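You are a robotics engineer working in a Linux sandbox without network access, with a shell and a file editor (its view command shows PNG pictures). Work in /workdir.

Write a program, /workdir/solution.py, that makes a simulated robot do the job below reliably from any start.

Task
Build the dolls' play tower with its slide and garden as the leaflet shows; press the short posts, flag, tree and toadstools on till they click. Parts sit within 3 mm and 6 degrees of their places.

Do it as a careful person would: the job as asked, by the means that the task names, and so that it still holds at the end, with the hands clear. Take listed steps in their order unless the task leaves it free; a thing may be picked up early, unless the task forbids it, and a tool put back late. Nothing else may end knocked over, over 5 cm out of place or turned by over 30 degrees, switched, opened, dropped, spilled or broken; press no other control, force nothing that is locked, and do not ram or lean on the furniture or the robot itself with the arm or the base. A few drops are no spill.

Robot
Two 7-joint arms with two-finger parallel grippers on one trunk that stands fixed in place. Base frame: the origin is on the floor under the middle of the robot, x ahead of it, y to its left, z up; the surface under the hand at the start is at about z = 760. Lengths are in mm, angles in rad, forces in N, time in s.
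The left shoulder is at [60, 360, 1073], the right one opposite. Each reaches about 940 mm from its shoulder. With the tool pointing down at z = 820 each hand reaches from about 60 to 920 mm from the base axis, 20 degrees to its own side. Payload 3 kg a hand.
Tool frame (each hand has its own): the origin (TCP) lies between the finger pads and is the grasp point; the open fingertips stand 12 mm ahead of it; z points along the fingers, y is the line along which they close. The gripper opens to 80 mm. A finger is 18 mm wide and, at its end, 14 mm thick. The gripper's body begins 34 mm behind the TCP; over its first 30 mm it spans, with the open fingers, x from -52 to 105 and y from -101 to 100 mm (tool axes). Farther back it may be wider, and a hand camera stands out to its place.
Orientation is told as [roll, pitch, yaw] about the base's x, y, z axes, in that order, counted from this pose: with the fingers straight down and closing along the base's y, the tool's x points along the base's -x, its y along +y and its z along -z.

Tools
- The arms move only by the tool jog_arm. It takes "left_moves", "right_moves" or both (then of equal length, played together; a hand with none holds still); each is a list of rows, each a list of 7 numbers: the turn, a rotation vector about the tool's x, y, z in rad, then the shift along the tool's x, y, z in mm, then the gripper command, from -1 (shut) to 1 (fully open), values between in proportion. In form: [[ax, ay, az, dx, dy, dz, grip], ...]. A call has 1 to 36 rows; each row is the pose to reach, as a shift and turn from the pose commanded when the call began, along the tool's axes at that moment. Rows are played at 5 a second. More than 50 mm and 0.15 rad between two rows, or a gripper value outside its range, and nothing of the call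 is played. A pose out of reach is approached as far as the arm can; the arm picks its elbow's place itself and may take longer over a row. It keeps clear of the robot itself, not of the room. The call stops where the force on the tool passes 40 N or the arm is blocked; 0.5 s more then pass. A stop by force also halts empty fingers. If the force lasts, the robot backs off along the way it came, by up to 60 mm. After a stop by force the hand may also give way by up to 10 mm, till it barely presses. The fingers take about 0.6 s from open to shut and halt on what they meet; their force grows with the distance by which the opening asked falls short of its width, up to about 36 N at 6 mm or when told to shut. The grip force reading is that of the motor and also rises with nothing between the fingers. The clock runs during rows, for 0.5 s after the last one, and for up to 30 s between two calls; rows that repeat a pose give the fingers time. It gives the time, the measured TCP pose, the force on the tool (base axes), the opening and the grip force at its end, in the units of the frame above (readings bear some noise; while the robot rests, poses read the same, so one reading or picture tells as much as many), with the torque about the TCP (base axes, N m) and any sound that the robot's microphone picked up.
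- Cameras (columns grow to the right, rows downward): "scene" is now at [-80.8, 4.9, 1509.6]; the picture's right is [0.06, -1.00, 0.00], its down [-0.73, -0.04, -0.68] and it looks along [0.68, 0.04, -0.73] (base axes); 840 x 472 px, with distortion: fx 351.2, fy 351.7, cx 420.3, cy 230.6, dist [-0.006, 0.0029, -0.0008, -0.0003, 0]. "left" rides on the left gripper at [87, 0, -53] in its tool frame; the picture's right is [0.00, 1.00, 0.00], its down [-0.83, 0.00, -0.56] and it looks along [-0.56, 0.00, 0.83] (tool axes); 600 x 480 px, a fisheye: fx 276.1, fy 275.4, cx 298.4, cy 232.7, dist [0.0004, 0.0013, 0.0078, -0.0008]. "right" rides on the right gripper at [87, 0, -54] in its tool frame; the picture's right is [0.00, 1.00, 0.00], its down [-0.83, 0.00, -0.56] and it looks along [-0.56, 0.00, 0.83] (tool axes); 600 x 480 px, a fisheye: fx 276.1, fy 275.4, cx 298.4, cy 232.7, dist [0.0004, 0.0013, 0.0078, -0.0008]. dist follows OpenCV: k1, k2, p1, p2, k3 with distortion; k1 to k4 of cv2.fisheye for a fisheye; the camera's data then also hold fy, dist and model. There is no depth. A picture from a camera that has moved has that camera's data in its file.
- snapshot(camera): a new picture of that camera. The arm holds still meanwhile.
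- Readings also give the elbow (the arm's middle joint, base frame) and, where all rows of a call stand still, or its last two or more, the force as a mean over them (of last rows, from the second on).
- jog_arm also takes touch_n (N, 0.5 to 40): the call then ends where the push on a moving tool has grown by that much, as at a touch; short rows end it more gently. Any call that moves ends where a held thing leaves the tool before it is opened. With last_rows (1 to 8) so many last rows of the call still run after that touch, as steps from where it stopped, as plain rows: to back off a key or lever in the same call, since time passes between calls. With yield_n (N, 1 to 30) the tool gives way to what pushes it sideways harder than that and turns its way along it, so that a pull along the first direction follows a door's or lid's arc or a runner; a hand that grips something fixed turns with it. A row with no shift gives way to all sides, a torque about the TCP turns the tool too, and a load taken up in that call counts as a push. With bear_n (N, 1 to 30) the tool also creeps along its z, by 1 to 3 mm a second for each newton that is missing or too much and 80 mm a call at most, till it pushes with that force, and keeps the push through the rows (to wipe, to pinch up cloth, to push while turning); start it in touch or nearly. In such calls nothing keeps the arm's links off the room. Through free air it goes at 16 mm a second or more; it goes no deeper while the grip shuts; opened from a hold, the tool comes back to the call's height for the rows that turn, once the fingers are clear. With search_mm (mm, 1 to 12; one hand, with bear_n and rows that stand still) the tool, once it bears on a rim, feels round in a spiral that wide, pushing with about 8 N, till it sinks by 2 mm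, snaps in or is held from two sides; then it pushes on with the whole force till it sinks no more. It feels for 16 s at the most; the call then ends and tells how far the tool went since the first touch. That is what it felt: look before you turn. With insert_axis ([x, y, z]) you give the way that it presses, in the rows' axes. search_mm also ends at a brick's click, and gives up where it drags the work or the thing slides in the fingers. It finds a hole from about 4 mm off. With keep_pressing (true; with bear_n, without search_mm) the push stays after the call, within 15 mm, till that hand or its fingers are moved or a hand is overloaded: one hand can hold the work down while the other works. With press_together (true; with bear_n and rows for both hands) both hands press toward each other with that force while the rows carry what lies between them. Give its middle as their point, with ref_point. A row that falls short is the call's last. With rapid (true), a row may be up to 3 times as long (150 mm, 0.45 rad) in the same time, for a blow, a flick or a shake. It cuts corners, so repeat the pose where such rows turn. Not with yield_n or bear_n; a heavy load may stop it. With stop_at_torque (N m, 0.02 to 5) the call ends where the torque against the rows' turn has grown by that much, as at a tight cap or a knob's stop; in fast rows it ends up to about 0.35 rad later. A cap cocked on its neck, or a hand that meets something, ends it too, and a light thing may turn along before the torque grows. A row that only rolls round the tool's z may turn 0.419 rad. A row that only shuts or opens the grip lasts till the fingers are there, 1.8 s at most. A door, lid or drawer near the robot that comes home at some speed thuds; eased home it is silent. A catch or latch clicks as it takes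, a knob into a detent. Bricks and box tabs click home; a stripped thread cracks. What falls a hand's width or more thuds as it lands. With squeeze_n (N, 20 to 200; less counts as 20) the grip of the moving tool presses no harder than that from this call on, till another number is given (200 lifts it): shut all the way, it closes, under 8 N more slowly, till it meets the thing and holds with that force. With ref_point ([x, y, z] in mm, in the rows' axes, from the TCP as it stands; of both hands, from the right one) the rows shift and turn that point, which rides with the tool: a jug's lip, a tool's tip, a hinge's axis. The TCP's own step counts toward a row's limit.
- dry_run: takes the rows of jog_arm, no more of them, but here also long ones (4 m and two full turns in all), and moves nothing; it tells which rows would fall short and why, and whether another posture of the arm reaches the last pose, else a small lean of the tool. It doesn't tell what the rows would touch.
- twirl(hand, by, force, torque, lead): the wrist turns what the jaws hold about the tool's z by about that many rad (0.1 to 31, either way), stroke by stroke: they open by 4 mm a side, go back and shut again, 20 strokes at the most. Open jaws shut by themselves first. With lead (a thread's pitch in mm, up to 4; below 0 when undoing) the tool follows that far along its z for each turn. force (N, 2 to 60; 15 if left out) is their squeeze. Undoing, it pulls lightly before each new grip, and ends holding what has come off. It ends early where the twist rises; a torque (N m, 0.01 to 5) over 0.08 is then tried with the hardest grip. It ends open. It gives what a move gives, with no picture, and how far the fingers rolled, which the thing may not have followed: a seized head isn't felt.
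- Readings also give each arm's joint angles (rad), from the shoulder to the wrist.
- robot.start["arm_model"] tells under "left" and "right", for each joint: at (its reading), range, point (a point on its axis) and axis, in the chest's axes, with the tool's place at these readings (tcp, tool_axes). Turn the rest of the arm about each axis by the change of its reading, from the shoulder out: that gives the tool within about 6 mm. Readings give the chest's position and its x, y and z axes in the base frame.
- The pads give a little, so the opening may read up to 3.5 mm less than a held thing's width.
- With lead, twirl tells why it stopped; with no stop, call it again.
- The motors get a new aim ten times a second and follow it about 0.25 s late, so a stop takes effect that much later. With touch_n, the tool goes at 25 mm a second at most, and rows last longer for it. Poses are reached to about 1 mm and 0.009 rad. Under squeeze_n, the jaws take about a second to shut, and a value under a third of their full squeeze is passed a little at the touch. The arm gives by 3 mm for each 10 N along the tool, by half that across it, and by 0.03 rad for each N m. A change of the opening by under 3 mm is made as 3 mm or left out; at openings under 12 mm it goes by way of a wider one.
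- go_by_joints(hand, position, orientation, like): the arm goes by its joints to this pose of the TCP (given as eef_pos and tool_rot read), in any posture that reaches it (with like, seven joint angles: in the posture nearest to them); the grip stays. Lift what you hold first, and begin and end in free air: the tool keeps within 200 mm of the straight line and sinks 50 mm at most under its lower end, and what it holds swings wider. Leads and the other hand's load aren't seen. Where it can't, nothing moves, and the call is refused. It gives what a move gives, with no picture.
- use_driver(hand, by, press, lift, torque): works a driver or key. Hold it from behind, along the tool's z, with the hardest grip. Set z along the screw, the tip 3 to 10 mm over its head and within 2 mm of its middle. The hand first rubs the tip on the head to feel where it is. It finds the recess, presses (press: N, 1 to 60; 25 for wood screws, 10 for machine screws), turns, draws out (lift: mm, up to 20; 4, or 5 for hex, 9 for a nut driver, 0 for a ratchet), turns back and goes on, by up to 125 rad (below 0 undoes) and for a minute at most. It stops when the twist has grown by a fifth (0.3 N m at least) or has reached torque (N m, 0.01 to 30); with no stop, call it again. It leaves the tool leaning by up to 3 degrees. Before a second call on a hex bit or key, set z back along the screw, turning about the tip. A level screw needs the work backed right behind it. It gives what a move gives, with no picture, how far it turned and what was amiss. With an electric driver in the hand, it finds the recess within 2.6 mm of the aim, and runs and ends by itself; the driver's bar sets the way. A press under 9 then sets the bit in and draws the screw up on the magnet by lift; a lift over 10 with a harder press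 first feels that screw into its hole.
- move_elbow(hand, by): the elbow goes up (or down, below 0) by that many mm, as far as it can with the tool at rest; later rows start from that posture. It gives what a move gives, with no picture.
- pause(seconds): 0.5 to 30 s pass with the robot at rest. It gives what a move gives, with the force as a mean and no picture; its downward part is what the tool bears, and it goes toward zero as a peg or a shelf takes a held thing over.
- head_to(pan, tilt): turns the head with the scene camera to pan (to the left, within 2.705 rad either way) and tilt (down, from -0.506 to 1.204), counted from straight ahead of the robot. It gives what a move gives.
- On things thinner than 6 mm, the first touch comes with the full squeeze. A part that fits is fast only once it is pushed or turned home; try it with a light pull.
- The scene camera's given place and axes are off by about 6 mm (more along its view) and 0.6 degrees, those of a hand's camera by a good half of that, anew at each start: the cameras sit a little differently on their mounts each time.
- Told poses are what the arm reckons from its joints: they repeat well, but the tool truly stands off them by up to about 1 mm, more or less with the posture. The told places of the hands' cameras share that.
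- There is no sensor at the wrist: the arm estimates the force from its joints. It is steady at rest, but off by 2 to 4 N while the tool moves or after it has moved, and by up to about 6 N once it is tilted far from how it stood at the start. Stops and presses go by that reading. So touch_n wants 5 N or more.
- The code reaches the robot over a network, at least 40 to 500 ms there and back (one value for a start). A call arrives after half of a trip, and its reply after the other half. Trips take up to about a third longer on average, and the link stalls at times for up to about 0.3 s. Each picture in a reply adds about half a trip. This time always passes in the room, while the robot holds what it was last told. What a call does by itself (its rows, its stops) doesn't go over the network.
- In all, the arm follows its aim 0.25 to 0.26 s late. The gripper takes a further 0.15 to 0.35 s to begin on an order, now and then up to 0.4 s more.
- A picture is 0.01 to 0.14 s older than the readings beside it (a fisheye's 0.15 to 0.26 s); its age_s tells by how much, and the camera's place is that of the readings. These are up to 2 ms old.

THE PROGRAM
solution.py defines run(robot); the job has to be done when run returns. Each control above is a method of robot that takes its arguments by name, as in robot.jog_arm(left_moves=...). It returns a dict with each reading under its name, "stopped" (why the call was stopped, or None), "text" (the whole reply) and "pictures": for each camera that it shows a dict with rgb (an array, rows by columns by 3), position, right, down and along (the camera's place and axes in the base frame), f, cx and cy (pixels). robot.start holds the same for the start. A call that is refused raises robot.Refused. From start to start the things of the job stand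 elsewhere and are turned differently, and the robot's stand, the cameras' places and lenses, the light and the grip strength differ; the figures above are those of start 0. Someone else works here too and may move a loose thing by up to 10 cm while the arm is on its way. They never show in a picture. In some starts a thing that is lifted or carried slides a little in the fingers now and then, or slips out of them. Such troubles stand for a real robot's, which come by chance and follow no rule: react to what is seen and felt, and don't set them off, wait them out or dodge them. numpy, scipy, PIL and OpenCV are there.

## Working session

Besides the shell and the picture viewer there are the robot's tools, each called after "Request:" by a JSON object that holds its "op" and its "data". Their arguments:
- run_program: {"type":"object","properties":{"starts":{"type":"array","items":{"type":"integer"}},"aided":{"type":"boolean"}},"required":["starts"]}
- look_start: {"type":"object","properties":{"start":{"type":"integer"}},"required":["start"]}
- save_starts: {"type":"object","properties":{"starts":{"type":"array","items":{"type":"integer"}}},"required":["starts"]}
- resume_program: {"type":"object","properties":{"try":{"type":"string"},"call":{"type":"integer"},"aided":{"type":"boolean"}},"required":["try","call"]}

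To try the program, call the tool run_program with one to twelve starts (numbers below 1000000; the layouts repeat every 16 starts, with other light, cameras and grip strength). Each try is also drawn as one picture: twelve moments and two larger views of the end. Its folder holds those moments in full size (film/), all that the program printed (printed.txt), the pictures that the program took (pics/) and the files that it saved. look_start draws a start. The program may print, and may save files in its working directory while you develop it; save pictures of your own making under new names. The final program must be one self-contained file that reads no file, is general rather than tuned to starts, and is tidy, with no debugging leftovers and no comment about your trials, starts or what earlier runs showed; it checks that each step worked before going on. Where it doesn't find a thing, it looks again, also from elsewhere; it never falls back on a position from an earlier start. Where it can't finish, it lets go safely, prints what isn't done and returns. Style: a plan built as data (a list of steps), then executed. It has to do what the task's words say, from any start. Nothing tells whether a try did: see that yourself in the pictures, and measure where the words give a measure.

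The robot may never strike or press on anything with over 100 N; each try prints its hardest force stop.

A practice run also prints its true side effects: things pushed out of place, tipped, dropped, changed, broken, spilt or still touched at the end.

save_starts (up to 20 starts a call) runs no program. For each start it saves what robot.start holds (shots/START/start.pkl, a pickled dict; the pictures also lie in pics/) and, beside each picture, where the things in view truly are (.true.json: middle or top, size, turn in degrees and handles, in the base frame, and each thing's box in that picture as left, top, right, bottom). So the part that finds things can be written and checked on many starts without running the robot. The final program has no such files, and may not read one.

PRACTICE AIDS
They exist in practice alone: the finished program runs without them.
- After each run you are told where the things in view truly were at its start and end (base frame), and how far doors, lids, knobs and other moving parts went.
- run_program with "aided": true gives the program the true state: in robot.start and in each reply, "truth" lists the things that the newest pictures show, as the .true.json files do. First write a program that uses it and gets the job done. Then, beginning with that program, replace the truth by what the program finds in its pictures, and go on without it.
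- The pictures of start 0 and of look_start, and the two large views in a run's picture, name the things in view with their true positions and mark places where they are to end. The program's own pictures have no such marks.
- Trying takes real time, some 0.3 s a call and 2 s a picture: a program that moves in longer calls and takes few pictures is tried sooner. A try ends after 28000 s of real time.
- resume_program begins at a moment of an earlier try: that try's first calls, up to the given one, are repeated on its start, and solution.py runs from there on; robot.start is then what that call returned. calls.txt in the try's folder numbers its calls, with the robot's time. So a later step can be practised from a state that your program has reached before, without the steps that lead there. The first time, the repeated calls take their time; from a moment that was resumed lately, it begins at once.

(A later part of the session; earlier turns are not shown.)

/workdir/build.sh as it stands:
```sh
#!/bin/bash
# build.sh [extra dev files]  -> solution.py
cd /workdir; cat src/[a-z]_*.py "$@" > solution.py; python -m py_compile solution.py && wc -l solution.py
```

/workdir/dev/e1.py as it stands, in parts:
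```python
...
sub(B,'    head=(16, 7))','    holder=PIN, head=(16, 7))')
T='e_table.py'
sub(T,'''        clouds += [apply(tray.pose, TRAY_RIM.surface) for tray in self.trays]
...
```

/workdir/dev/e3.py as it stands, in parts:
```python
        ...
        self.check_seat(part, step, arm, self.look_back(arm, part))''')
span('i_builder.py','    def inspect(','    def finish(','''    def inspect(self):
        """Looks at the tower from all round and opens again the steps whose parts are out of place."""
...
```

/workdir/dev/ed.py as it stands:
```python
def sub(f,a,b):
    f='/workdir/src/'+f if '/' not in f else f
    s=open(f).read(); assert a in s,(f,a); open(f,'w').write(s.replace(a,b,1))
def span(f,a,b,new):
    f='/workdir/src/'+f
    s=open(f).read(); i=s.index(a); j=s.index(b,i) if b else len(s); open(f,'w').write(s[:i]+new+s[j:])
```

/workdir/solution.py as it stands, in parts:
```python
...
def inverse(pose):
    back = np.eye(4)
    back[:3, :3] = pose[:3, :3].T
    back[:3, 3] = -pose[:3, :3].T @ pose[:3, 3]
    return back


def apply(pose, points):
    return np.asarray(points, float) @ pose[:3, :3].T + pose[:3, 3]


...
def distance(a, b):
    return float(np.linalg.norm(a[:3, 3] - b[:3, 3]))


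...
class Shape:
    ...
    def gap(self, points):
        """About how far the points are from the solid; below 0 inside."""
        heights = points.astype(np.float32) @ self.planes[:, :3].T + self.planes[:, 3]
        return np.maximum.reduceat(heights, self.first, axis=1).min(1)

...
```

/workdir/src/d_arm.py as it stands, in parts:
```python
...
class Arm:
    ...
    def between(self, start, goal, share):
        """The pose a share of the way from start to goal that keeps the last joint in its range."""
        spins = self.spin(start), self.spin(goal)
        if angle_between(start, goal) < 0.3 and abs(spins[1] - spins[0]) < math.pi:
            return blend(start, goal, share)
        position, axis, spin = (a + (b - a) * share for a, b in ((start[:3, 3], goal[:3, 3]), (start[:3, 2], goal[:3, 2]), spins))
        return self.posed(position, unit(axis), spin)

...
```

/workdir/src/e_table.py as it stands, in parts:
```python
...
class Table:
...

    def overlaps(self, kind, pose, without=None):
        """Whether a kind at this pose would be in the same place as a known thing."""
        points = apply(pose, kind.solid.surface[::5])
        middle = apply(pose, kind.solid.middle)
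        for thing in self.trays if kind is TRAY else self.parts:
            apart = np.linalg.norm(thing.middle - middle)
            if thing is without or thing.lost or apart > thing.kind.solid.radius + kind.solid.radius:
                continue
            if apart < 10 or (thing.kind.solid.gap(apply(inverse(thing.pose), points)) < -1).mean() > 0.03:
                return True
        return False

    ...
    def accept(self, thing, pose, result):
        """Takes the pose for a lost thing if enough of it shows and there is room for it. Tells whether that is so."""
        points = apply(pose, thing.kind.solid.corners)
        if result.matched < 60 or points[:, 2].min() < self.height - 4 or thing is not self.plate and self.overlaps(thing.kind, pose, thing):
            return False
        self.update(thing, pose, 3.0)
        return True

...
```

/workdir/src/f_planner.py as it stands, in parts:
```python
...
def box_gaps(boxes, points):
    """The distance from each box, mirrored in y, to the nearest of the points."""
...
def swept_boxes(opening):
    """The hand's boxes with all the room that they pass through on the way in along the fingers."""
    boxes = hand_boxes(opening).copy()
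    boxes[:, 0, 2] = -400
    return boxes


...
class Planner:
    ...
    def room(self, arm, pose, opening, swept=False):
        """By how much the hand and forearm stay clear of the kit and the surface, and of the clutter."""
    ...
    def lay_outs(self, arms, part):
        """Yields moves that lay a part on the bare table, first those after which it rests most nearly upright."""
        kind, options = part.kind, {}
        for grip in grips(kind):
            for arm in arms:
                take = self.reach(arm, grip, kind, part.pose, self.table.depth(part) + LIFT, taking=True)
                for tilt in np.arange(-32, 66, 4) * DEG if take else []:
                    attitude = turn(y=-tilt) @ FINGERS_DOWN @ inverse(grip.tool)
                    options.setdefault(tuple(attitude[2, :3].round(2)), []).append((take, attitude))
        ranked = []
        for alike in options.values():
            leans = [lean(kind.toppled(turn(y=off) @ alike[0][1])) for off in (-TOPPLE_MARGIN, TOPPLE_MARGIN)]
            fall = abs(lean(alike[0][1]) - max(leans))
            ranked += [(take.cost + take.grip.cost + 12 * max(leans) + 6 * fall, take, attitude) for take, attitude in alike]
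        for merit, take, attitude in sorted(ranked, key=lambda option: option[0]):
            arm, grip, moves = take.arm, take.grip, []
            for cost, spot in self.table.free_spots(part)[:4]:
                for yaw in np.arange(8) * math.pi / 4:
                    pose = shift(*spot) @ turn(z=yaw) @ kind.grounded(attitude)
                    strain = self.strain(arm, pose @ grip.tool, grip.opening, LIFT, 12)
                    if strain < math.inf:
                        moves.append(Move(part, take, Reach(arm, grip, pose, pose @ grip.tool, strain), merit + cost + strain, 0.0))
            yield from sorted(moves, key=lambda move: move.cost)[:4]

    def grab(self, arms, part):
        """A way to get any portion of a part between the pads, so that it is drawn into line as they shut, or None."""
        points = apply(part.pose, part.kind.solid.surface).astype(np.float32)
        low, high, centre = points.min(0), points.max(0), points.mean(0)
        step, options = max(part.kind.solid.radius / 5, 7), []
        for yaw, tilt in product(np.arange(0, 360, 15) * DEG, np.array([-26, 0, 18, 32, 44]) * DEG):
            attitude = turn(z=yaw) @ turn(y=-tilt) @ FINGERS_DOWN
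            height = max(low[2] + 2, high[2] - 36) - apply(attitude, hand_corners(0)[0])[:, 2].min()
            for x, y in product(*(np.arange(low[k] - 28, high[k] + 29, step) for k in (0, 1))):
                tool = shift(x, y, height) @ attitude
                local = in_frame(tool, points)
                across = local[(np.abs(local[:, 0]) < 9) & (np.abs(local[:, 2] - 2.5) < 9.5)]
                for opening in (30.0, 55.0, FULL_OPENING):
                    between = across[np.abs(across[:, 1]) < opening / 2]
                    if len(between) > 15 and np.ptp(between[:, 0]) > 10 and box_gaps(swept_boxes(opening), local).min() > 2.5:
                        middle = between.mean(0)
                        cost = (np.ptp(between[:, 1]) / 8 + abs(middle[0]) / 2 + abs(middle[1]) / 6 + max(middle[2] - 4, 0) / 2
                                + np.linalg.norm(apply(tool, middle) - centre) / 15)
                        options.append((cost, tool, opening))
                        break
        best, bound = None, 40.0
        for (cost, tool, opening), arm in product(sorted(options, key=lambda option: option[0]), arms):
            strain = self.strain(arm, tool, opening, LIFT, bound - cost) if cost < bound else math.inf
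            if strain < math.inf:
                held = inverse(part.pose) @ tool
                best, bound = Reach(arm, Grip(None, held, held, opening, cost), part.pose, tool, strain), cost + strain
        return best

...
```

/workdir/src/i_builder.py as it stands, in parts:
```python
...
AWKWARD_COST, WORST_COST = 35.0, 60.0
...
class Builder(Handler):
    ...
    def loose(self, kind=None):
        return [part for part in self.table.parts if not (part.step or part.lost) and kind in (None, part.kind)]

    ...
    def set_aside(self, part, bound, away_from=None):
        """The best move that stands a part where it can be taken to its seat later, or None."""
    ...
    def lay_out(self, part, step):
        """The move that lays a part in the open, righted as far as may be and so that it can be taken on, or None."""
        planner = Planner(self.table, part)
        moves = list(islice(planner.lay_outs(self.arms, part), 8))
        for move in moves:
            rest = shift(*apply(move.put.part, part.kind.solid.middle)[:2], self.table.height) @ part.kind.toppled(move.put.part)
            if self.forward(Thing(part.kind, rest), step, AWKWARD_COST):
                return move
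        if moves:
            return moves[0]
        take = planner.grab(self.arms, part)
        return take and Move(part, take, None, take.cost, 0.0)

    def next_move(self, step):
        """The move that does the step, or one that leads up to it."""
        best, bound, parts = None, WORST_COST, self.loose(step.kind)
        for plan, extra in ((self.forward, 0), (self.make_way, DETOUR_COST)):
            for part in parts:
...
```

View /workdir/pics/v.png

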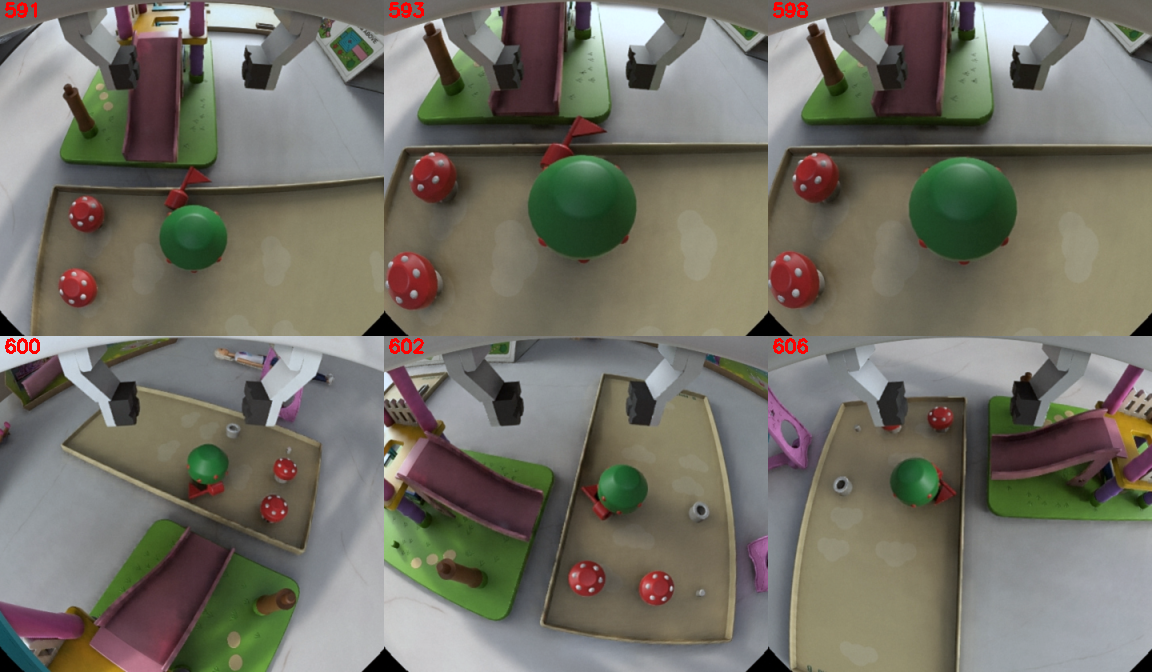

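```bash
cd /workdir/dev && cat > e2.py <<'E'
from ed import *
T='e_table.py'
sub(T,'''            if apart < 10 or (thing.kind.solid.gap(apply(inverse(thing.pose), points)) < -1).mean() > 0.03:
                return True
''','''            within = (thing.kind.solid.gap(apply(inverse(thing.pose), points)) < -1).mean()
            if within > 0.25 or thing.kind.colour == kind.colour and (within > 0.03 or apart < 10):
                return True
''')
P='f_planner.py'
sub(P,'''                    if len(between) > 15 and np.ptp(between[:, 0]) > 10 and box_gaps(swept_boxes(opening), local).min() > 2.5:
''','''                    if (len(between) > 15 and (np.ptp(between[:, :2], axis=0) > (10, 3)).all()
                            and box_gaps(swept_boxes(opening), local).min() > 2.5):
''')
sub(P,'''            if strain < math.inf:
                held = inverse(part.pose) @ tool
''','''            if strain < math.inf and all(self.room(arm, tool, shut)[0] > 0 for shut in range(0, int(opening), 20)):
                held = inverse(part.pose) @ tool
''')
I='i_builder.py'
sub(I,'''        if moves:
            return moves[0]
        take = planner.grab(self.arms, part)
''','''        if moves:
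            return moves[0]
        for other in self.loose():
            beside = other is not part and distance(other.pose, part.pose) < other.kind.solid.radius + part.kind.solid.radius + 30
            move = beside and self.set_aside(other, WORST_COST, part.pose)
            if move:
                return move
        take = planner.grab(self.arms, part)
''')
E
python e2.py; cat fall.py; cat > clean.py <<'E'
"""writes the tidy single file: the sources without their trace calls"""
import ast,glob,re,sys
out=''
for f in sorted(glob.glob('/workdir/src/[a-z]_*.py')):
    s=open(f).read()
    lines=s.split('\n'); drop=set()
    def is_trace(n): return isinstance(n,ast.Expr) and isinstance(n.value,ast.Call) and getattr(n.value.func,'id','')=='trace'
    for n in ast.walk(ast.parse(s)):
        if is_trace(n) or isinstance(n,ast.If) and not n.orelse and all(map(is_trace,n.body)):
            drop|=set(range(n.lineno-1,n.end_lineno))
    out+='\n'.join(l for k,l in enumerate(lines) if k not in drop and not l.endswith('# dev'))
out=out.rstrip('\n')+'\n'
assert 'trace' not in out
compile(out,'x','exec')
open(sys.argv[1] if len(sys.argv)>1 else '/workdir/solution.py','w').write(out); print(out.count('\n'),'lines')
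E
sed -i 's/^\(            e0, p0 = self.elbow.*\)$/\1  # dev/' ../src/d_arm.py; python clean.py /tmp/clean.py; python -m pyflakes /tmp/clean.py 2>&1 | head
```

```text
# offline: a part of each kind dropped at random near its way; how far does the planner get?
from synth import *
rng=np.random.default_rng(int(sys.argv[1])); names=sys.argv[3:]
def desc(m): 
    sl=lambda r:round(math.copysign(math.acos(-r.tool[2,2])/DEG,r.tool[2,0]))
    if not m.put: return f'GRAB {sl(m.take)} o{m.take.grip.opening} g{m.take.grip.cost:.0f} c{m.cost:.0f}'
    return f"{'SEAT' if m.step else 'holder' if m.travel else 'lay%.0f'%(lean(m.put.part)/DEG)}{'' if m.part is part else '('+m.part.kind.name+')'} {m.take.arm.name[0]} p{m.take.grip.pinch.point} {sl(m.take)}>{sl(m.put)} c{m.cost:.0f}"
for trial in range(int(sys.argv[2])):
  for kind,_ in KIT:
    if names and kind.name not in names: continue
    s=int(rng.integers(16)); b=synth(s); T=b.table
    step=rng.choice([st for st in PLAN if st.kind is kind])
    for st in PLAN[:PLAN.index(step)]:
        p=b.loose(st.kind)[0]; p.step=st; p.pose=T.seat(st)
    for p in b.loose(kind)[1:]: T.parts.remove(p) if rng.random()<2 else None
    part=b.loose(kind)[0]; home=part.pose[:3,3].copy()
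    for _ in range(200):
        a=rng.random()**.5; at=home*(1-a)+T.seat(step)[:3,3]*a+rng.normal(0,35,3)
        pose=shift(*at[:2],T.floor(at[None])[0])@kind.toppled(turn(*Rotation.random(random_state=rng).as_rotvec()) if rng.random()<.5 or not kind.folds else turn(z=rng.random()*6.3)@turn(*rng.normal(0,.6,2),0))
        pts=apply(pose,kind.solid.surface)
        if cKDTree(T.obstacles([part])).query(pts)[0].min()>2 and np.ptp(T.floor(pts))==0: break
    part.pose=pose; T0=pickle.dumps([(p.kind.name,p.pose) for p in T.things+T.trays]);  out=[]; t=time.time(); l0=lean(pose)/DEG
    for k in range(5):
        try: m=b.next_move(step)
        except Trouble: out.append('NONE'); break
        out.append(desc(m))
        if m.step or not m.put: break
        q=m.put.part; m.part.laid_out=lean(q)>.01
        m.part.pose=q if lean(q)<.01 else shift(*apply(q,kind.solid.middle)[:2],760)@kind.toppled(q)
    if 'NONE' in out: open(f'/tmp/none_{s}_{step.name.replace(" ","")}.pkl','wb').write(pickle.dumps((T0,pose)))
    print(f'{s:2d} {step.name:12s} lean {l0:3.0f} at {apply(inverse(T.plate.pose),at)[:2].round()} {time.time()-t:3.0f}s:',' | '.join(out),flush=True)
2373 lines
python3.13: No module named pyflakes
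```

```bash
cd /workdir/dev && cat > e3.py <<'E'
from ed import *
T='e_table.py'
sub(T,'''            if within > 0.25 or thing.kind.colour == kind.colour and (within > 0.03 or apart < 10):
''','''            if apart < 10 or within > (0.03 if thing.kind.colour == kind.colour else leeway):
''')
sub(T,'def overlaps(self, kind, pose, without=None):','def overlaps(self, kind, pose, without=None, leeway=0.03):')
sub(T,'''        points = apply(pose, thing.kind.solid.corners)
        if result.matched < 60 or points[:, 2].min() < self.height - 4 or thing is not self.plate and self.overlaps(thing.kind, pose, thing):
''','''        sunk = apply(pose, thing.kind.solid.corners)[:, 2].min() < self.height - 4
        if result.matched < 60 or sunk or thing is not self.plate and self.overlaps(thing.kind, pose, thing, 0.2):
''')
E
python e3.py; cat synth.py; grep -l "synth" *.py
```

```text
from core import *
def synth(s):
    tr=truth(s); T=Table()
    def P(t,flip=0,dx=0): return shift(t['centre'][0],t['centre'][1],t['foot_top_z'][0])@turn(z=t['yaw']*DEG+flip)@shift(dx)
    T.plate=Thing(PLATE,P(tr['tower lawn plate'][0]))
    d=P(tr['tower deck'][0])@turn(z=np.pi/2); sp=P(tr['toy sandpit'][0])@turn(z=np.pi/2); d[2,3]=sp[2,3]=760
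    T.trays=[Thing(TRAY,d@shift(23,-30)),Thing(TRAY,sp@shift(-42,45))]
    add=lambda k,p:T.parts.append(Thing(k,p))
    add(DECK,d@shift(z=12)); add(ROOF,d@shift(138,-2,4)); add(RAILING,d@shift(0,-94,5)); add(RAILING,d@shift(138,-94,5))
    for y in(36,-8,-52,-96): add(SHORT_POST,d@shift(-133,y,5)); add(TALL_POST,d@shift(-88,y,4))
    add(SANDPIT,sp@shift(z=4)); add(LADDER,P(tr['toy ladder'][0],np.pi,-1.8)); add(SLIDE,P(tr['slide chute'][0]))
    add(TRUNK,sp@shift(-90,2,5)); add(CROWN,sp@shift(-89,91,4)); add(FLAG,sp@shift(-175,-2.5,4)@turn(z=-np.pi/2))
    add(TOADSTOOL,sp@shift(-175,48,4)); add(TOADSTOOL,sp@shift(-175,106,4))
    g=level_grid(56.).reshape(-1,3)+UP*760
    T.bare_spots=g[(T.beyond_work(g)<0)&(np.abs(g[:,1])<330)&(np.min([b.outside(g) for b in T.trays+[T.plate]],0)>68)&(g[:,0]>330)]
    T.holders=[(p.kind,p.pose) for p in T.parts if not p.kind.stands]
    c=np.stack(np.meshgrid(np.arange(-150,-60,8.),np.arange(-183,-85,8.),np.arange(16,180,8.)),-1).reshape(-1,3)
    c=c[np.abs(c[:,0]+112)<55-c[:,2]/5]
    T.clutter=apply(sp,c).astype(np.float32)
    st=pickle.load(open(f'/workdir/shots/{s}/start.pkl','rb')); b=Builder(FakeRobot(st)); b.table=T
    return b
if __name__=='__main__':
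  for s in map(int,sys.argv[1:]):
    b=synth(s); T=b.table; print('start',s,T.plate.pose[:2,3],round(heading(T.plate.pose)/DEG))
    for st in PLAN:
      for _ in range(4):
        t=time.time()
        try: m=b.next_move(st)
        except Trouble:
            p=b.loose(st.kind)[0]; print(' ',st.name,'NONE',f'{time.time()-t:.1f}s'); p.step=st; p.pose=T.plate.pose@st.seat; break
        p=m.part; pl=Planner(T,p); g=m.take.grip
        print(f' {st.name if m.step else "ASIDE "+p.kind.name:13s}{m.take.arm.name[0]} c{m.cost:5.1f} tilt{tilt_of(g):4d} g{g.cost:4.1f} | '+' | '.join(f'c{r.cost:4.1f} spin{r.arm.spin(r.tool)/DEG:5.0f} str{r.arm.stretch(r.tool):4.0f} room{pl.room(r.arm,r.tool,g.opening,True)[0]:5.1f},{pl.room(r.arm,r.tool,g.opening,True)[1]:3.0f} ov{pl.overhang(r.tool,g.opening):3.0f}' for r in(m.take,m.put)),f'{time.time()-t:.1f}s','' if m.step else m.put.part[:2,3])
        p.step=m.step; p.pose=m.put.part
        if m.step: break
fall.py
synth.py
t6.py
t7.py
t8.py
t9.py
```

```bash
cd /workdir/dev && sed -i 's/for p in T.parts if not p.kind.stands\]/for p in T.parts if p.kind.holder]/' synth.py && (python synth.py 0 1 2 3 4 5 6 7 > /tmp/s1.txt 2>&1 &  python synth.py 8 9 10 11 12 13 14 15 > /tmp/s2.txt 2>&1; wait); cat /tmp/s1.txt /tmp/s2.txt | awk '/^start|NONE|ASIDE|Error/{print; next} {if (match($0,/ c *[0-9.]+/)) {c=substr($0,RSTART+2,RLENGTH-2)+0; if (c>14) print}}' | cut -c1-170
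```

```text
start 0 [542. 108.] -3
 ASIDE ladder r c  4.2 tilt   0 g 0.0 | c 0.1 spin  -67 str 613 room  7.6, 22 ov 12 | c 0.1 spin  -47 str 326 room 22.0, 22 ov 25 2.8s [362. -84.]
start 1 [692. -23.] -167
 ASIDE ladder r c  6.0 tilt   0 g 0.0 | c 0.1 spin  -80 str 623 room  8.2, 22 ov 12 | c 0.0 spin   39 str 446 room 22.0, 22 ov  5 5.9s [474. -28.]
start 2 [557. 105.] 161
 ASIDE ladder r c  4.3 tilt  -8 g 0.1 | c 0.2 spin  -74 str 664 room  7.4, 22 ov  5 | c 0.0 spin  -30 str 525 room 22.0, 22 ov  7 2.9s [362. 196.]
start 3 [706.  -9.] -24
 ASIDE ladder r c  4.0 tilt   0 g 0.0 | c 0.1 spin  -80 str 631 room  8.3, 22 ov 12 | c 0.0 spin  -51 str 446 room 22.0, 22 ov 21 3.5s [474. -28.]
start 4 [630. -60.] -90
 ASIDE ladder r c  3.9 tilt   0 g 0.0 | c 0.1 spin  -81 str 619 room  7.6, 22 ov 13 | c 0.0 spin   34 str 414 room 22.0, 22 ov -0 4.0s [474. -84.]
start 5 [630. -26.] 2
 ASIDE ladder r c  5.0 tilt   0 g 0.0 | c 0.5 spin  -85 str 675 room  7.5, 22 ov 12 | c 0.0 spin  -47 str 404 room 22.0, 22 ov -0 4.2s [418. -28.]
start 6 [613.  36.] -91
 ASIDE ladder r c  4.0 tilt   0 g 0.0 | c 0.1 spin  -74 str 637 room  7.8, 22 ov 12 | c 0.0 spin  -43 str 444 room 22.0, 22 ov -0 3.2s [418.  28.]
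start 7 [614. -60.] -175
 ASIDE ladder r c  4.3 tilt   0 g 0.0 | c 0.1 spin  -84 str 621 room  7.5, 22 ov 13 | c 0.0 spin   31 str 337 room 22.0, 22 ov -0 3.3s [ 418. -140.]
start 8 [697.  87.] 177
 ASIDE ladder r c  7.1 tilt  -8 g 0.1 | c 0.1 spin  -68 str 663 room  7.1, 22 ov  5 | c 0.0 spin   50 str 504 room 22.0, 22 ov -0 4.0s [474.  84.]
start 9 [619. -10.] -167
 ASIDE ladder r c  5.0 tilt  -8 g 0.1 | c 0.4 spin  -82 str 674 room  6.9, 22 ov  5 | c 0.0 spin   46 str 385 room 22.0, 22 ov -0 3.3s [418. -28.]
start 10 [599.  48.] -91
 ASIDE ladder r c  4.0 tilt   0 g 0.0 | c 0.1 spin  -70 str 600 room  8.3, 22 ov 12 | c 0.0 spin  -43 str 444 room 22.0, 22 ov  5 3.6s [418.  28.]
start 11 [525. -73.] -8
 ASIDE ladder r c  5.2 tilt   0 g 0.0 | c 0.1 spin  -78 str 577 room  8.3, 22 ov 12 | c 0.1 spin  -31 str 500 room 22.0, 22 ov 31 3.1s [362. 140.]
start 12 [658. -42.] -9
 ASIDE ladder r c  4.3 tilt   0 g 0.0 | c 0.3 spin  -79 str 669 room  7.6, 22 ov 12 | c 0.0 spin  -47 str 404 room 22.0, 22 ov  3 3.8s [418. -28.]
start 13 [ 635. -103.] 162
 ASIDE ladder r c  4.4 tilt   0 g 0.0 | c 0.1 spin  -87 str 567 room  8.3, 22 ov 12 | c 0.0 spin   37 str 369 room 22.0, 22 ov -0 3.2s [418. -84.]
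start 14 [672.  35.] -88
 ASIDE ladder r c  5.5 tilt  -8 g 0.1 | c 0.5 spin  -78 str 678 room  7.7, 22 ov  5 | c 0.0 spin  -50 str 465 room 22.0, 22 ov -0 3.0s [474.  28.]
start 15 [623. -64.] -93
 ASIDE ladder r c  4.1 tilt   0 g 0.0 | c 0.1 spin  -83 str 629 room  7.0, 22 ov 12 | c 0.0 spin   37 str 368 room 22.0, 22 ov -0 3.2s [418. -84.]
```

```bash
cd /workdir && grep -H "== ladder" runs/017*/trace.txt | cut -c1-120; grep -A6 "^start 3 " /tmp/s1.txt | head -3; grep -h railing /tmp/s1.txt /tmp/s2.txt | awk '{print $3,$4,$5,$6,$7}' | paste -sd'|' | cut -c1-900
```

```text
runs/017_start1/trace.txt:[46] == ladder None right 0 0 (-2, 0, 58) 7.1
runs/017_start1/trace.txt:[213] == ladder ladder right 16 16 (-2, 0, 58) 2.1
runs/017_start18/trace.txt:[46] == ladder None right 8 8 (-2, 0, 58) 5.2
runs/017_start18/trace.txt:[200] == ladder ladder left 0 0 (-2, 0, 58) 0.3
runs/017_start19/trace.txt:[46] == ladder None right 0 0 (-2, 0, 58) 16.3
runs/017_start19/trace.txt:[203] == ladder ladder left 8 8 (-2, 0, 58) 0.3
runs/017_start22/trace.txt:[52] == ladder None right 0 0 (-2, 0, 58) 4.1
runs/017_start22/trace.txt:[212] == ladder ladder left 0 0 (-2, 0, 58) 0.5
runs/017_start24/trace.txt:[46] == ladder None right 8 8 (-2, 0, 58) 37.2
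runs/017_start24/trace.txt:[293] == ladder ladder left 16 16 (-2, 0, 58) 1.8
runs/017_start25/trace.txt:[46] == ladder None right 8 8 (-2, 0, 58) 5.4
runs/017_start25/trace.txt:[203] == ladder ladder right 0 0 (-2, 0, 58) 0.6
start 3 [706.  -9.] -24
 ASIDE ladder r c  4.0 tilt   0 g 0.0 | c 0.1 spin  -80 str 631 room  8.3, 22 ov 12 | c 0.0 spin  -51 str 446 room 22.0, 22 ov 21 3.5s [474. -28.]
 sandpit      r c  3.0 tilt   0 g 1.2 | c 1.6 spin -177 str 625 room  2.0, 22 ov 58 | c 0.1 spin  -34 str 647 room  5.3, 22 ov 11 0.3s 
l c 0.3 tilt 0|l c 1.6 tilt 0|l c 0.5 tilt -8|l c 1.2 tilt -24|l c 0.6 tilt 8|l c 1.9 tilt -8|l c 1.4 tilt 0|l c 1.4 tilt -16|l c 2.4 tilt 16|l c 6.2 tilt -8|l c 0.4 tilt 0|l c 4.1 tilt 32|l c 1.9 tilt -8|l c 4.7 tilt 16|l c 0.3 tilt 0|l c 2.2 tilt -16|l c 0.2 tilt -8|l c 0.3 tilt -8|l c 0.5 tilt 8|l c 3.1 tilt -24|l c 1.7 tilt 0|l c 6.6 tilt 8|l c 0.6 tilt 0|l c 1.8 tilt -8|l c 0.2 tilt 0|l c 2.9 tilt -24|r c 0.3 tilt 0|l c 0.7 tilt -16|l c 2.9 tilt 8|l c 4.8 tilt -24|l c 2.4 tilt 16|l c 4.7 tilt 0
```

```bash
cd /workdir && ./build.sh dev/rec.py
```

```text
2454 solution.py
```

Request:
{"op": "run_program", "data": {"starts": [35,42]}}

```text
start 35: the program ran to its end; ended at 1173 s after 567 calls; force stops 0; side effects: none; picture: runs/019_start35/film.png
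truly, at the start (base frame, mm): tower lawn plate middle [706.0, -9.0, 770.0], turned -24.0 degrees; toy sandpit middle [766.0, -304.0, 773.0], turned -88.0 degrees; tall post middle [621.0, 300.0, 808.0], turned -90.0 degrees; tall post middle [621.0, 256.0, 808.0], turned -90.0 degrees; tall post middle [621.0, 212.0, 808.0], turned -90.0 degrees; tall post middle [621.0, 168.0, 808.0], turned -90.0 degrees; tower deck middle [709.0, 264.0, 776.0], turned -90.0 degrees; slide chute middle [854.0, -255.0, 804.0], turned -88.0 degrees; toy ladder middle [762.0, -213.0, 804.0], turned 92.0 degrees; toy railing middle [709.0, 170.0, 787.0], turned 0.0 degrees; toy railing middle [847.0, 170.0, 787.0], turned 0.0 degrees; tower roof middle [847.0, 262.0, 794.0], turned -90.0 degrees; short post middle [576.0, 300.0, 804.0], turned -90.0 degrees; short post middle [576.0, 256.0, 804.0], turned -90.0 degrees; short post middle [576.0, 212.0, 804.0], turned -90.0 degrees; short post middle [576.0, 168.0, 804.0], turned -90.0 degrees
truly, at the end (base frame, mm): tower lawn plate middle [701.0, -14.0, 770.0], turned -24.0 degrees; toy sandpit middle [676.0, 21.0, 777.0], turned 156.0 degrees; tall post middle [728.0, 42.0, 878.0], turned -177.0 degrees; tall post middle [696.0, -31.0, 878.0], turned 171.0 degrees; tall post middle [655.0, 74.0, 878.0], turned -52.0 degrees; tall post middle [623.0, 1.0, 878.0], turned -80.0 degrees; tower deck middle [676.0, 21.0, 829.0], turned 66.0 degrees; slide chute middle [768.0, -21.0, 808.0], turned -25.0 degrees; toy ladder middle [618.0, 47.0, 808.0], turned 156.0 degrees; toy railing middle [658.0, -18.0, 847.0], turned -24.0 degrees; toy railing middle [693.0, 61.0, 847.0], turned -24.0 degrees; tower roof middle [675.0,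 21.0, 944.0], turned -114.0 degrees; short post middle [696.0, -31.0, 809.0], turned -145.0 degrees; short post middle [655.0, 74.0, 809.0], turned -84.0 degrees; short post middle [623.0, 1.0, 809.0], turned -100.0 degrees; toy flag middle [681.0, 19.0, 985.0], turned -23.0 degrees
The play tower is built.
calls 567 real s 1269 cpu s 96

start 42: the program ran to its end; ended at 1475 s after 558 calls; force stops 0; side effects: none; picture: runs/019_start42/film.png
truly, at the start (base frame, mm): tower lawn plate middle [599.0, 48.0, 770.0], turned -91.0 degrees; toy sandpit middle [713.0, -256.0, 773.0], turned -92.0 degrees; tall post middle [550.0, 354.0, 808.0], turned -90.0 degrees; tall post middle [550.0, 310.0, 808.0], turned -90.0 degrees; tall post middle [550.0, 266.0, 808.0], turned -90.0 degrees; tall post middle [550.0, 222.0, 808.0], turned -90.0 degrees; tower deck middle [638.0, 318.0, 776.0], turned -90.0 degrees; slide chute middle [805.0, -216.0, 804.0], turned -92.0 degrees; toy ladder middle [717.0, -166.0, 804.0], turned 88.0 degrees; toy railing middle [638.0, 224.0, 787.0], turned 0.0 degrees; toy railing middle [776.0, 224.0, 787.0], turned 0.0 degrees; tower roof middle [776.0, 316.0, 794.0], turned -90.0 degrees; short post middle [505.0, 354.0, 804.0], turned -90.0 degrees; short post middle [505.0, 310.0, 804.0], turned -90.0 degrees; short post middle [505.0, 266.0, 804.0], turned -90.0 degrees; short post middle [505.0, 222.0, 804.0], turned -90.0 degrees
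truly, at the end (base frame, mm): tower lawn plate middle [592.0, 48.0, 770.0], turned -89.0 degrees; toy sandpit middle [613.0, 86.0, 777.0], turned 91.0 degrees; tall post middle [654.0, 47.0, 878.0], turned -149.0 degrees; tall post middle [575.0, 46.0, 878.0], turned -74.0 degrees; tall post middle [653.0, 127.0, 878.0], turned -74.0 degrees; tall post middle [573.0, 126.0, 878.0], turned -74.0 degrees; tower deck middle [614.0, 86.0, 829.0], turned 91.0 degrees; slide chute middle [616.0, -15.0, 808.0], turned -89.0 degrees; toy ladder middle [613.0, 149.0, 808.0], turned 91.0 degrees; toy railing middle [657.0, 86.0, 847.0], turned 91.0 degrees; toy railing middle [571.0, 85.0, 847.0], turned -89.0 degrees; tower roof middle [614.0, 87.0, 944.0], turned -89.0 degrees; short post middle [654.0, 47.0, 809.0], turned -119.0 degrees; short post middle [574.0, 46.0, 809.0], turned -58.0 degrees; short post middle [573.0, 126.0, 809.0], turned -90.0 degrees; toy flag middle [614.0, 80.0, 985.0], turned -90.0 degrees
The play tower is built.
calls 558 real s 1494 cpu s 99
```

```bash
cd /workdir; for s in 35 42; do echo == $s; grep -c "elbow" runs/019_start$s/trace.txt; grep "elbow" runs/019_start$s/trace.txt | cut -c1-230 | head -14; grep -i "TROUBLE\|short \[" runs/019_start$s/trace.txt; done
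```

```text
== 35
4
[17] elbow left 33 [ 352.  241. 1157.] [ 347.  231. 1161.] 1.0 [ 0.25  1.09  0.57  0.85 -0.52  1.32 -2.81] [ 0.32  1.06  0.39  0.84 -0.36  1.29 -2.86]
[39] elbow right 33 [ 355. -252. 1162.] [ 351. -244. 1167.] 0.2 [ 0.2   1.08  0.59  0.88 -0.53  1.3  -2.81] [ 0.27  1.04  0.45  0.89 -0.4   1.28 -2.85]
[443] elbow right 40 [ 368. -338. 1180.] [ 351. -292. 1206.] 0.4 [-0.11  1.04  0.75  1.2  -0.7   1.16 -1.8 ] [ 0.14  0.91  0.32  1.23 -0.29  1.05 -1.97]
[556] elbow right 32 [ 354. -313. 1207.] [ 338. -276. 1223.] 0.3 [-0.01  0.93  0.63  1.13 -0.59  1.31 -0.71] [ 0.23  0.84  0.23  1.15 -0.25  1.23 -0.84]
== 42
7
[135] elbow left 32 [ 311.  389. 1280.] [ 290.  338. 1304.] 0.5 [-0.36  0.7   0.85  1.81 -0.74  0.96 -1.19] [-0.08  0.55  0.51  1.84 -0.46  0.85 -1.35]
[139] elbow right 34 [ 273. -166. 1228.] [ 220. -138. 1251.] 0.2 [ 0.55  0.88  0.72  1.43 -1.1   0.94  1.39] [ 0.87  0.74  0.25  1.46 -0.7   0.75  1.25]
[186] elbow left 38 [ 336.  353. 1247.] [ 302.  291. 1281.] 0.4 [-0.21  0.83  0.89  1.62 -0.78  1.12 -0.56] [ 0.15  0.64  0.41  1.65 -0.38  0.97 -0.76]
[241] elbow right 40 [ 370. -298. 1154.] [ 361. -276. 1167.] 0.6 [ 0.03  1.12  0.68  0.8  -0.85  1.52 -0.98] [ 0.21  1.03  0.25  0.83 -0.48  1.43 -1.07]
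[456] elbow right 33 [ 304. -241. 1254.] [ 281. -220. 1268.] 0.6 [ 0.24  0.78  0.75  1.15 -0.56  1.52 -0.37] [ 0.44  0.69  0.41  1.17 -0.33  1.46 -0.47]
[478] elbow left 35 [ 147.   69. 1192.] [ 196.  100. 1217.] 0.3 [-1.71 -0.98  2.53  1.63  1.06  0.39 -0.56] [-1.97 -0.87  2.84  1.68  0.59  0.24 -0.31]
[555] elbow left 33 [ 286.  366. 1308.] [ 252.  315. 1333.] 0.8 [-0.35  0.61  1.04  1.75 -0.63  1.05 -2.6 ] [-0.01  0.42  0.6   1.77 -0.31  0.95 -2.79]
```

View /workdir/runs/019_start35/film.png

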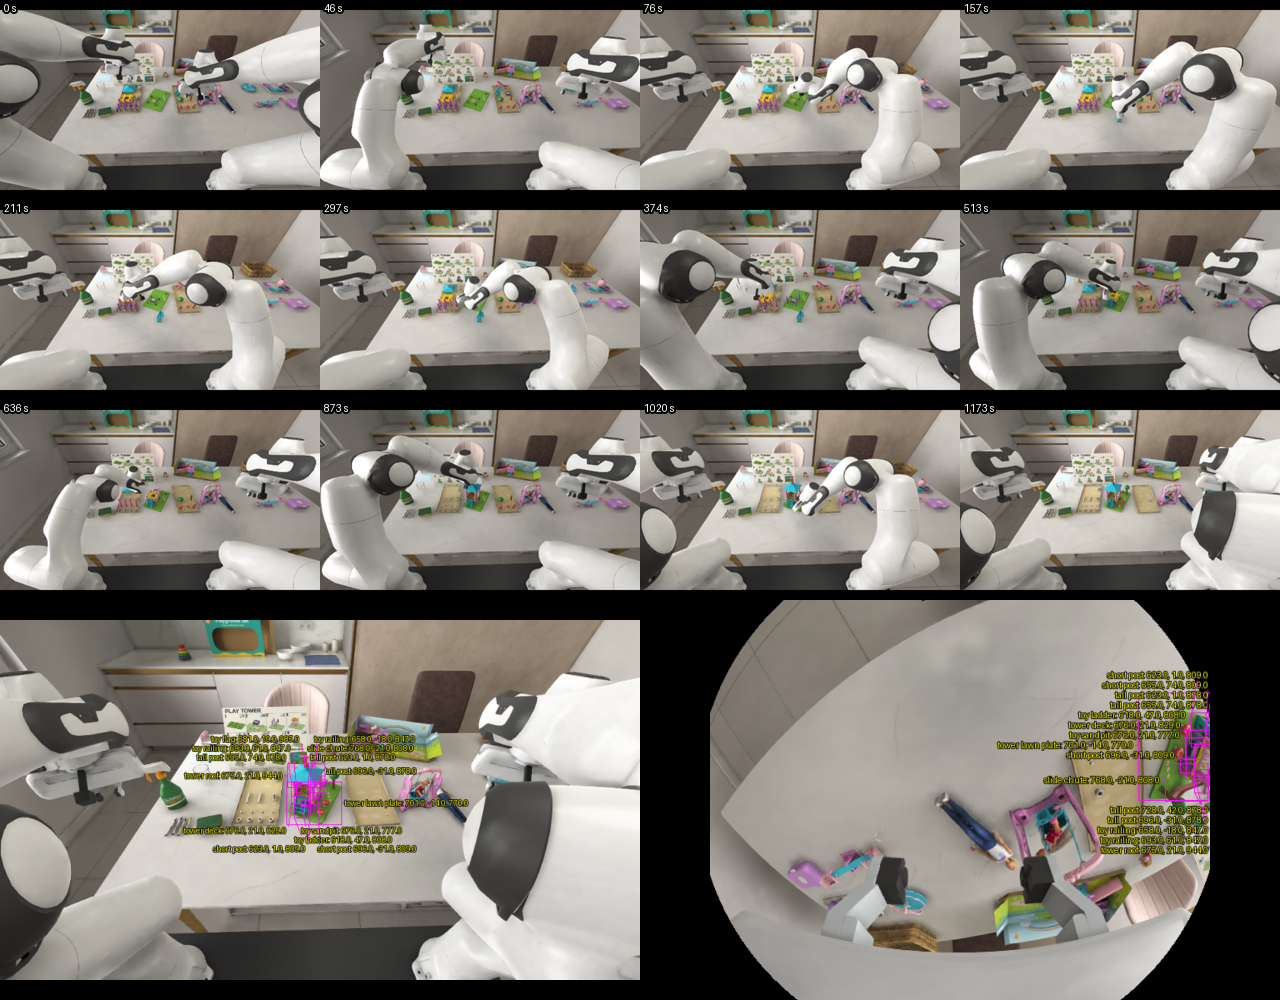

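```bash
cd /workdir && cat dev/cfg.json && ./build.sh dev/rec.py dev/drop.py && head -5 runs/019_start35/calls.txt && grep -c snap runs/019_start35/calls.txt; grep -c "heard snap" runs/019_start35/trace.txt runs/019_start42/trace.txt
```

```text
{"drops":4,"noclick":2}
2487 solution.py
1 2.4 s jog_arm
2 2.5 s snapshot
3 4.8 s jog_arm
4 4.9 s snapshot
5 8.6 s jog_arm
172
runs/019_start35/trace.txt:9
runs/019_start42/trace.txt:9
```

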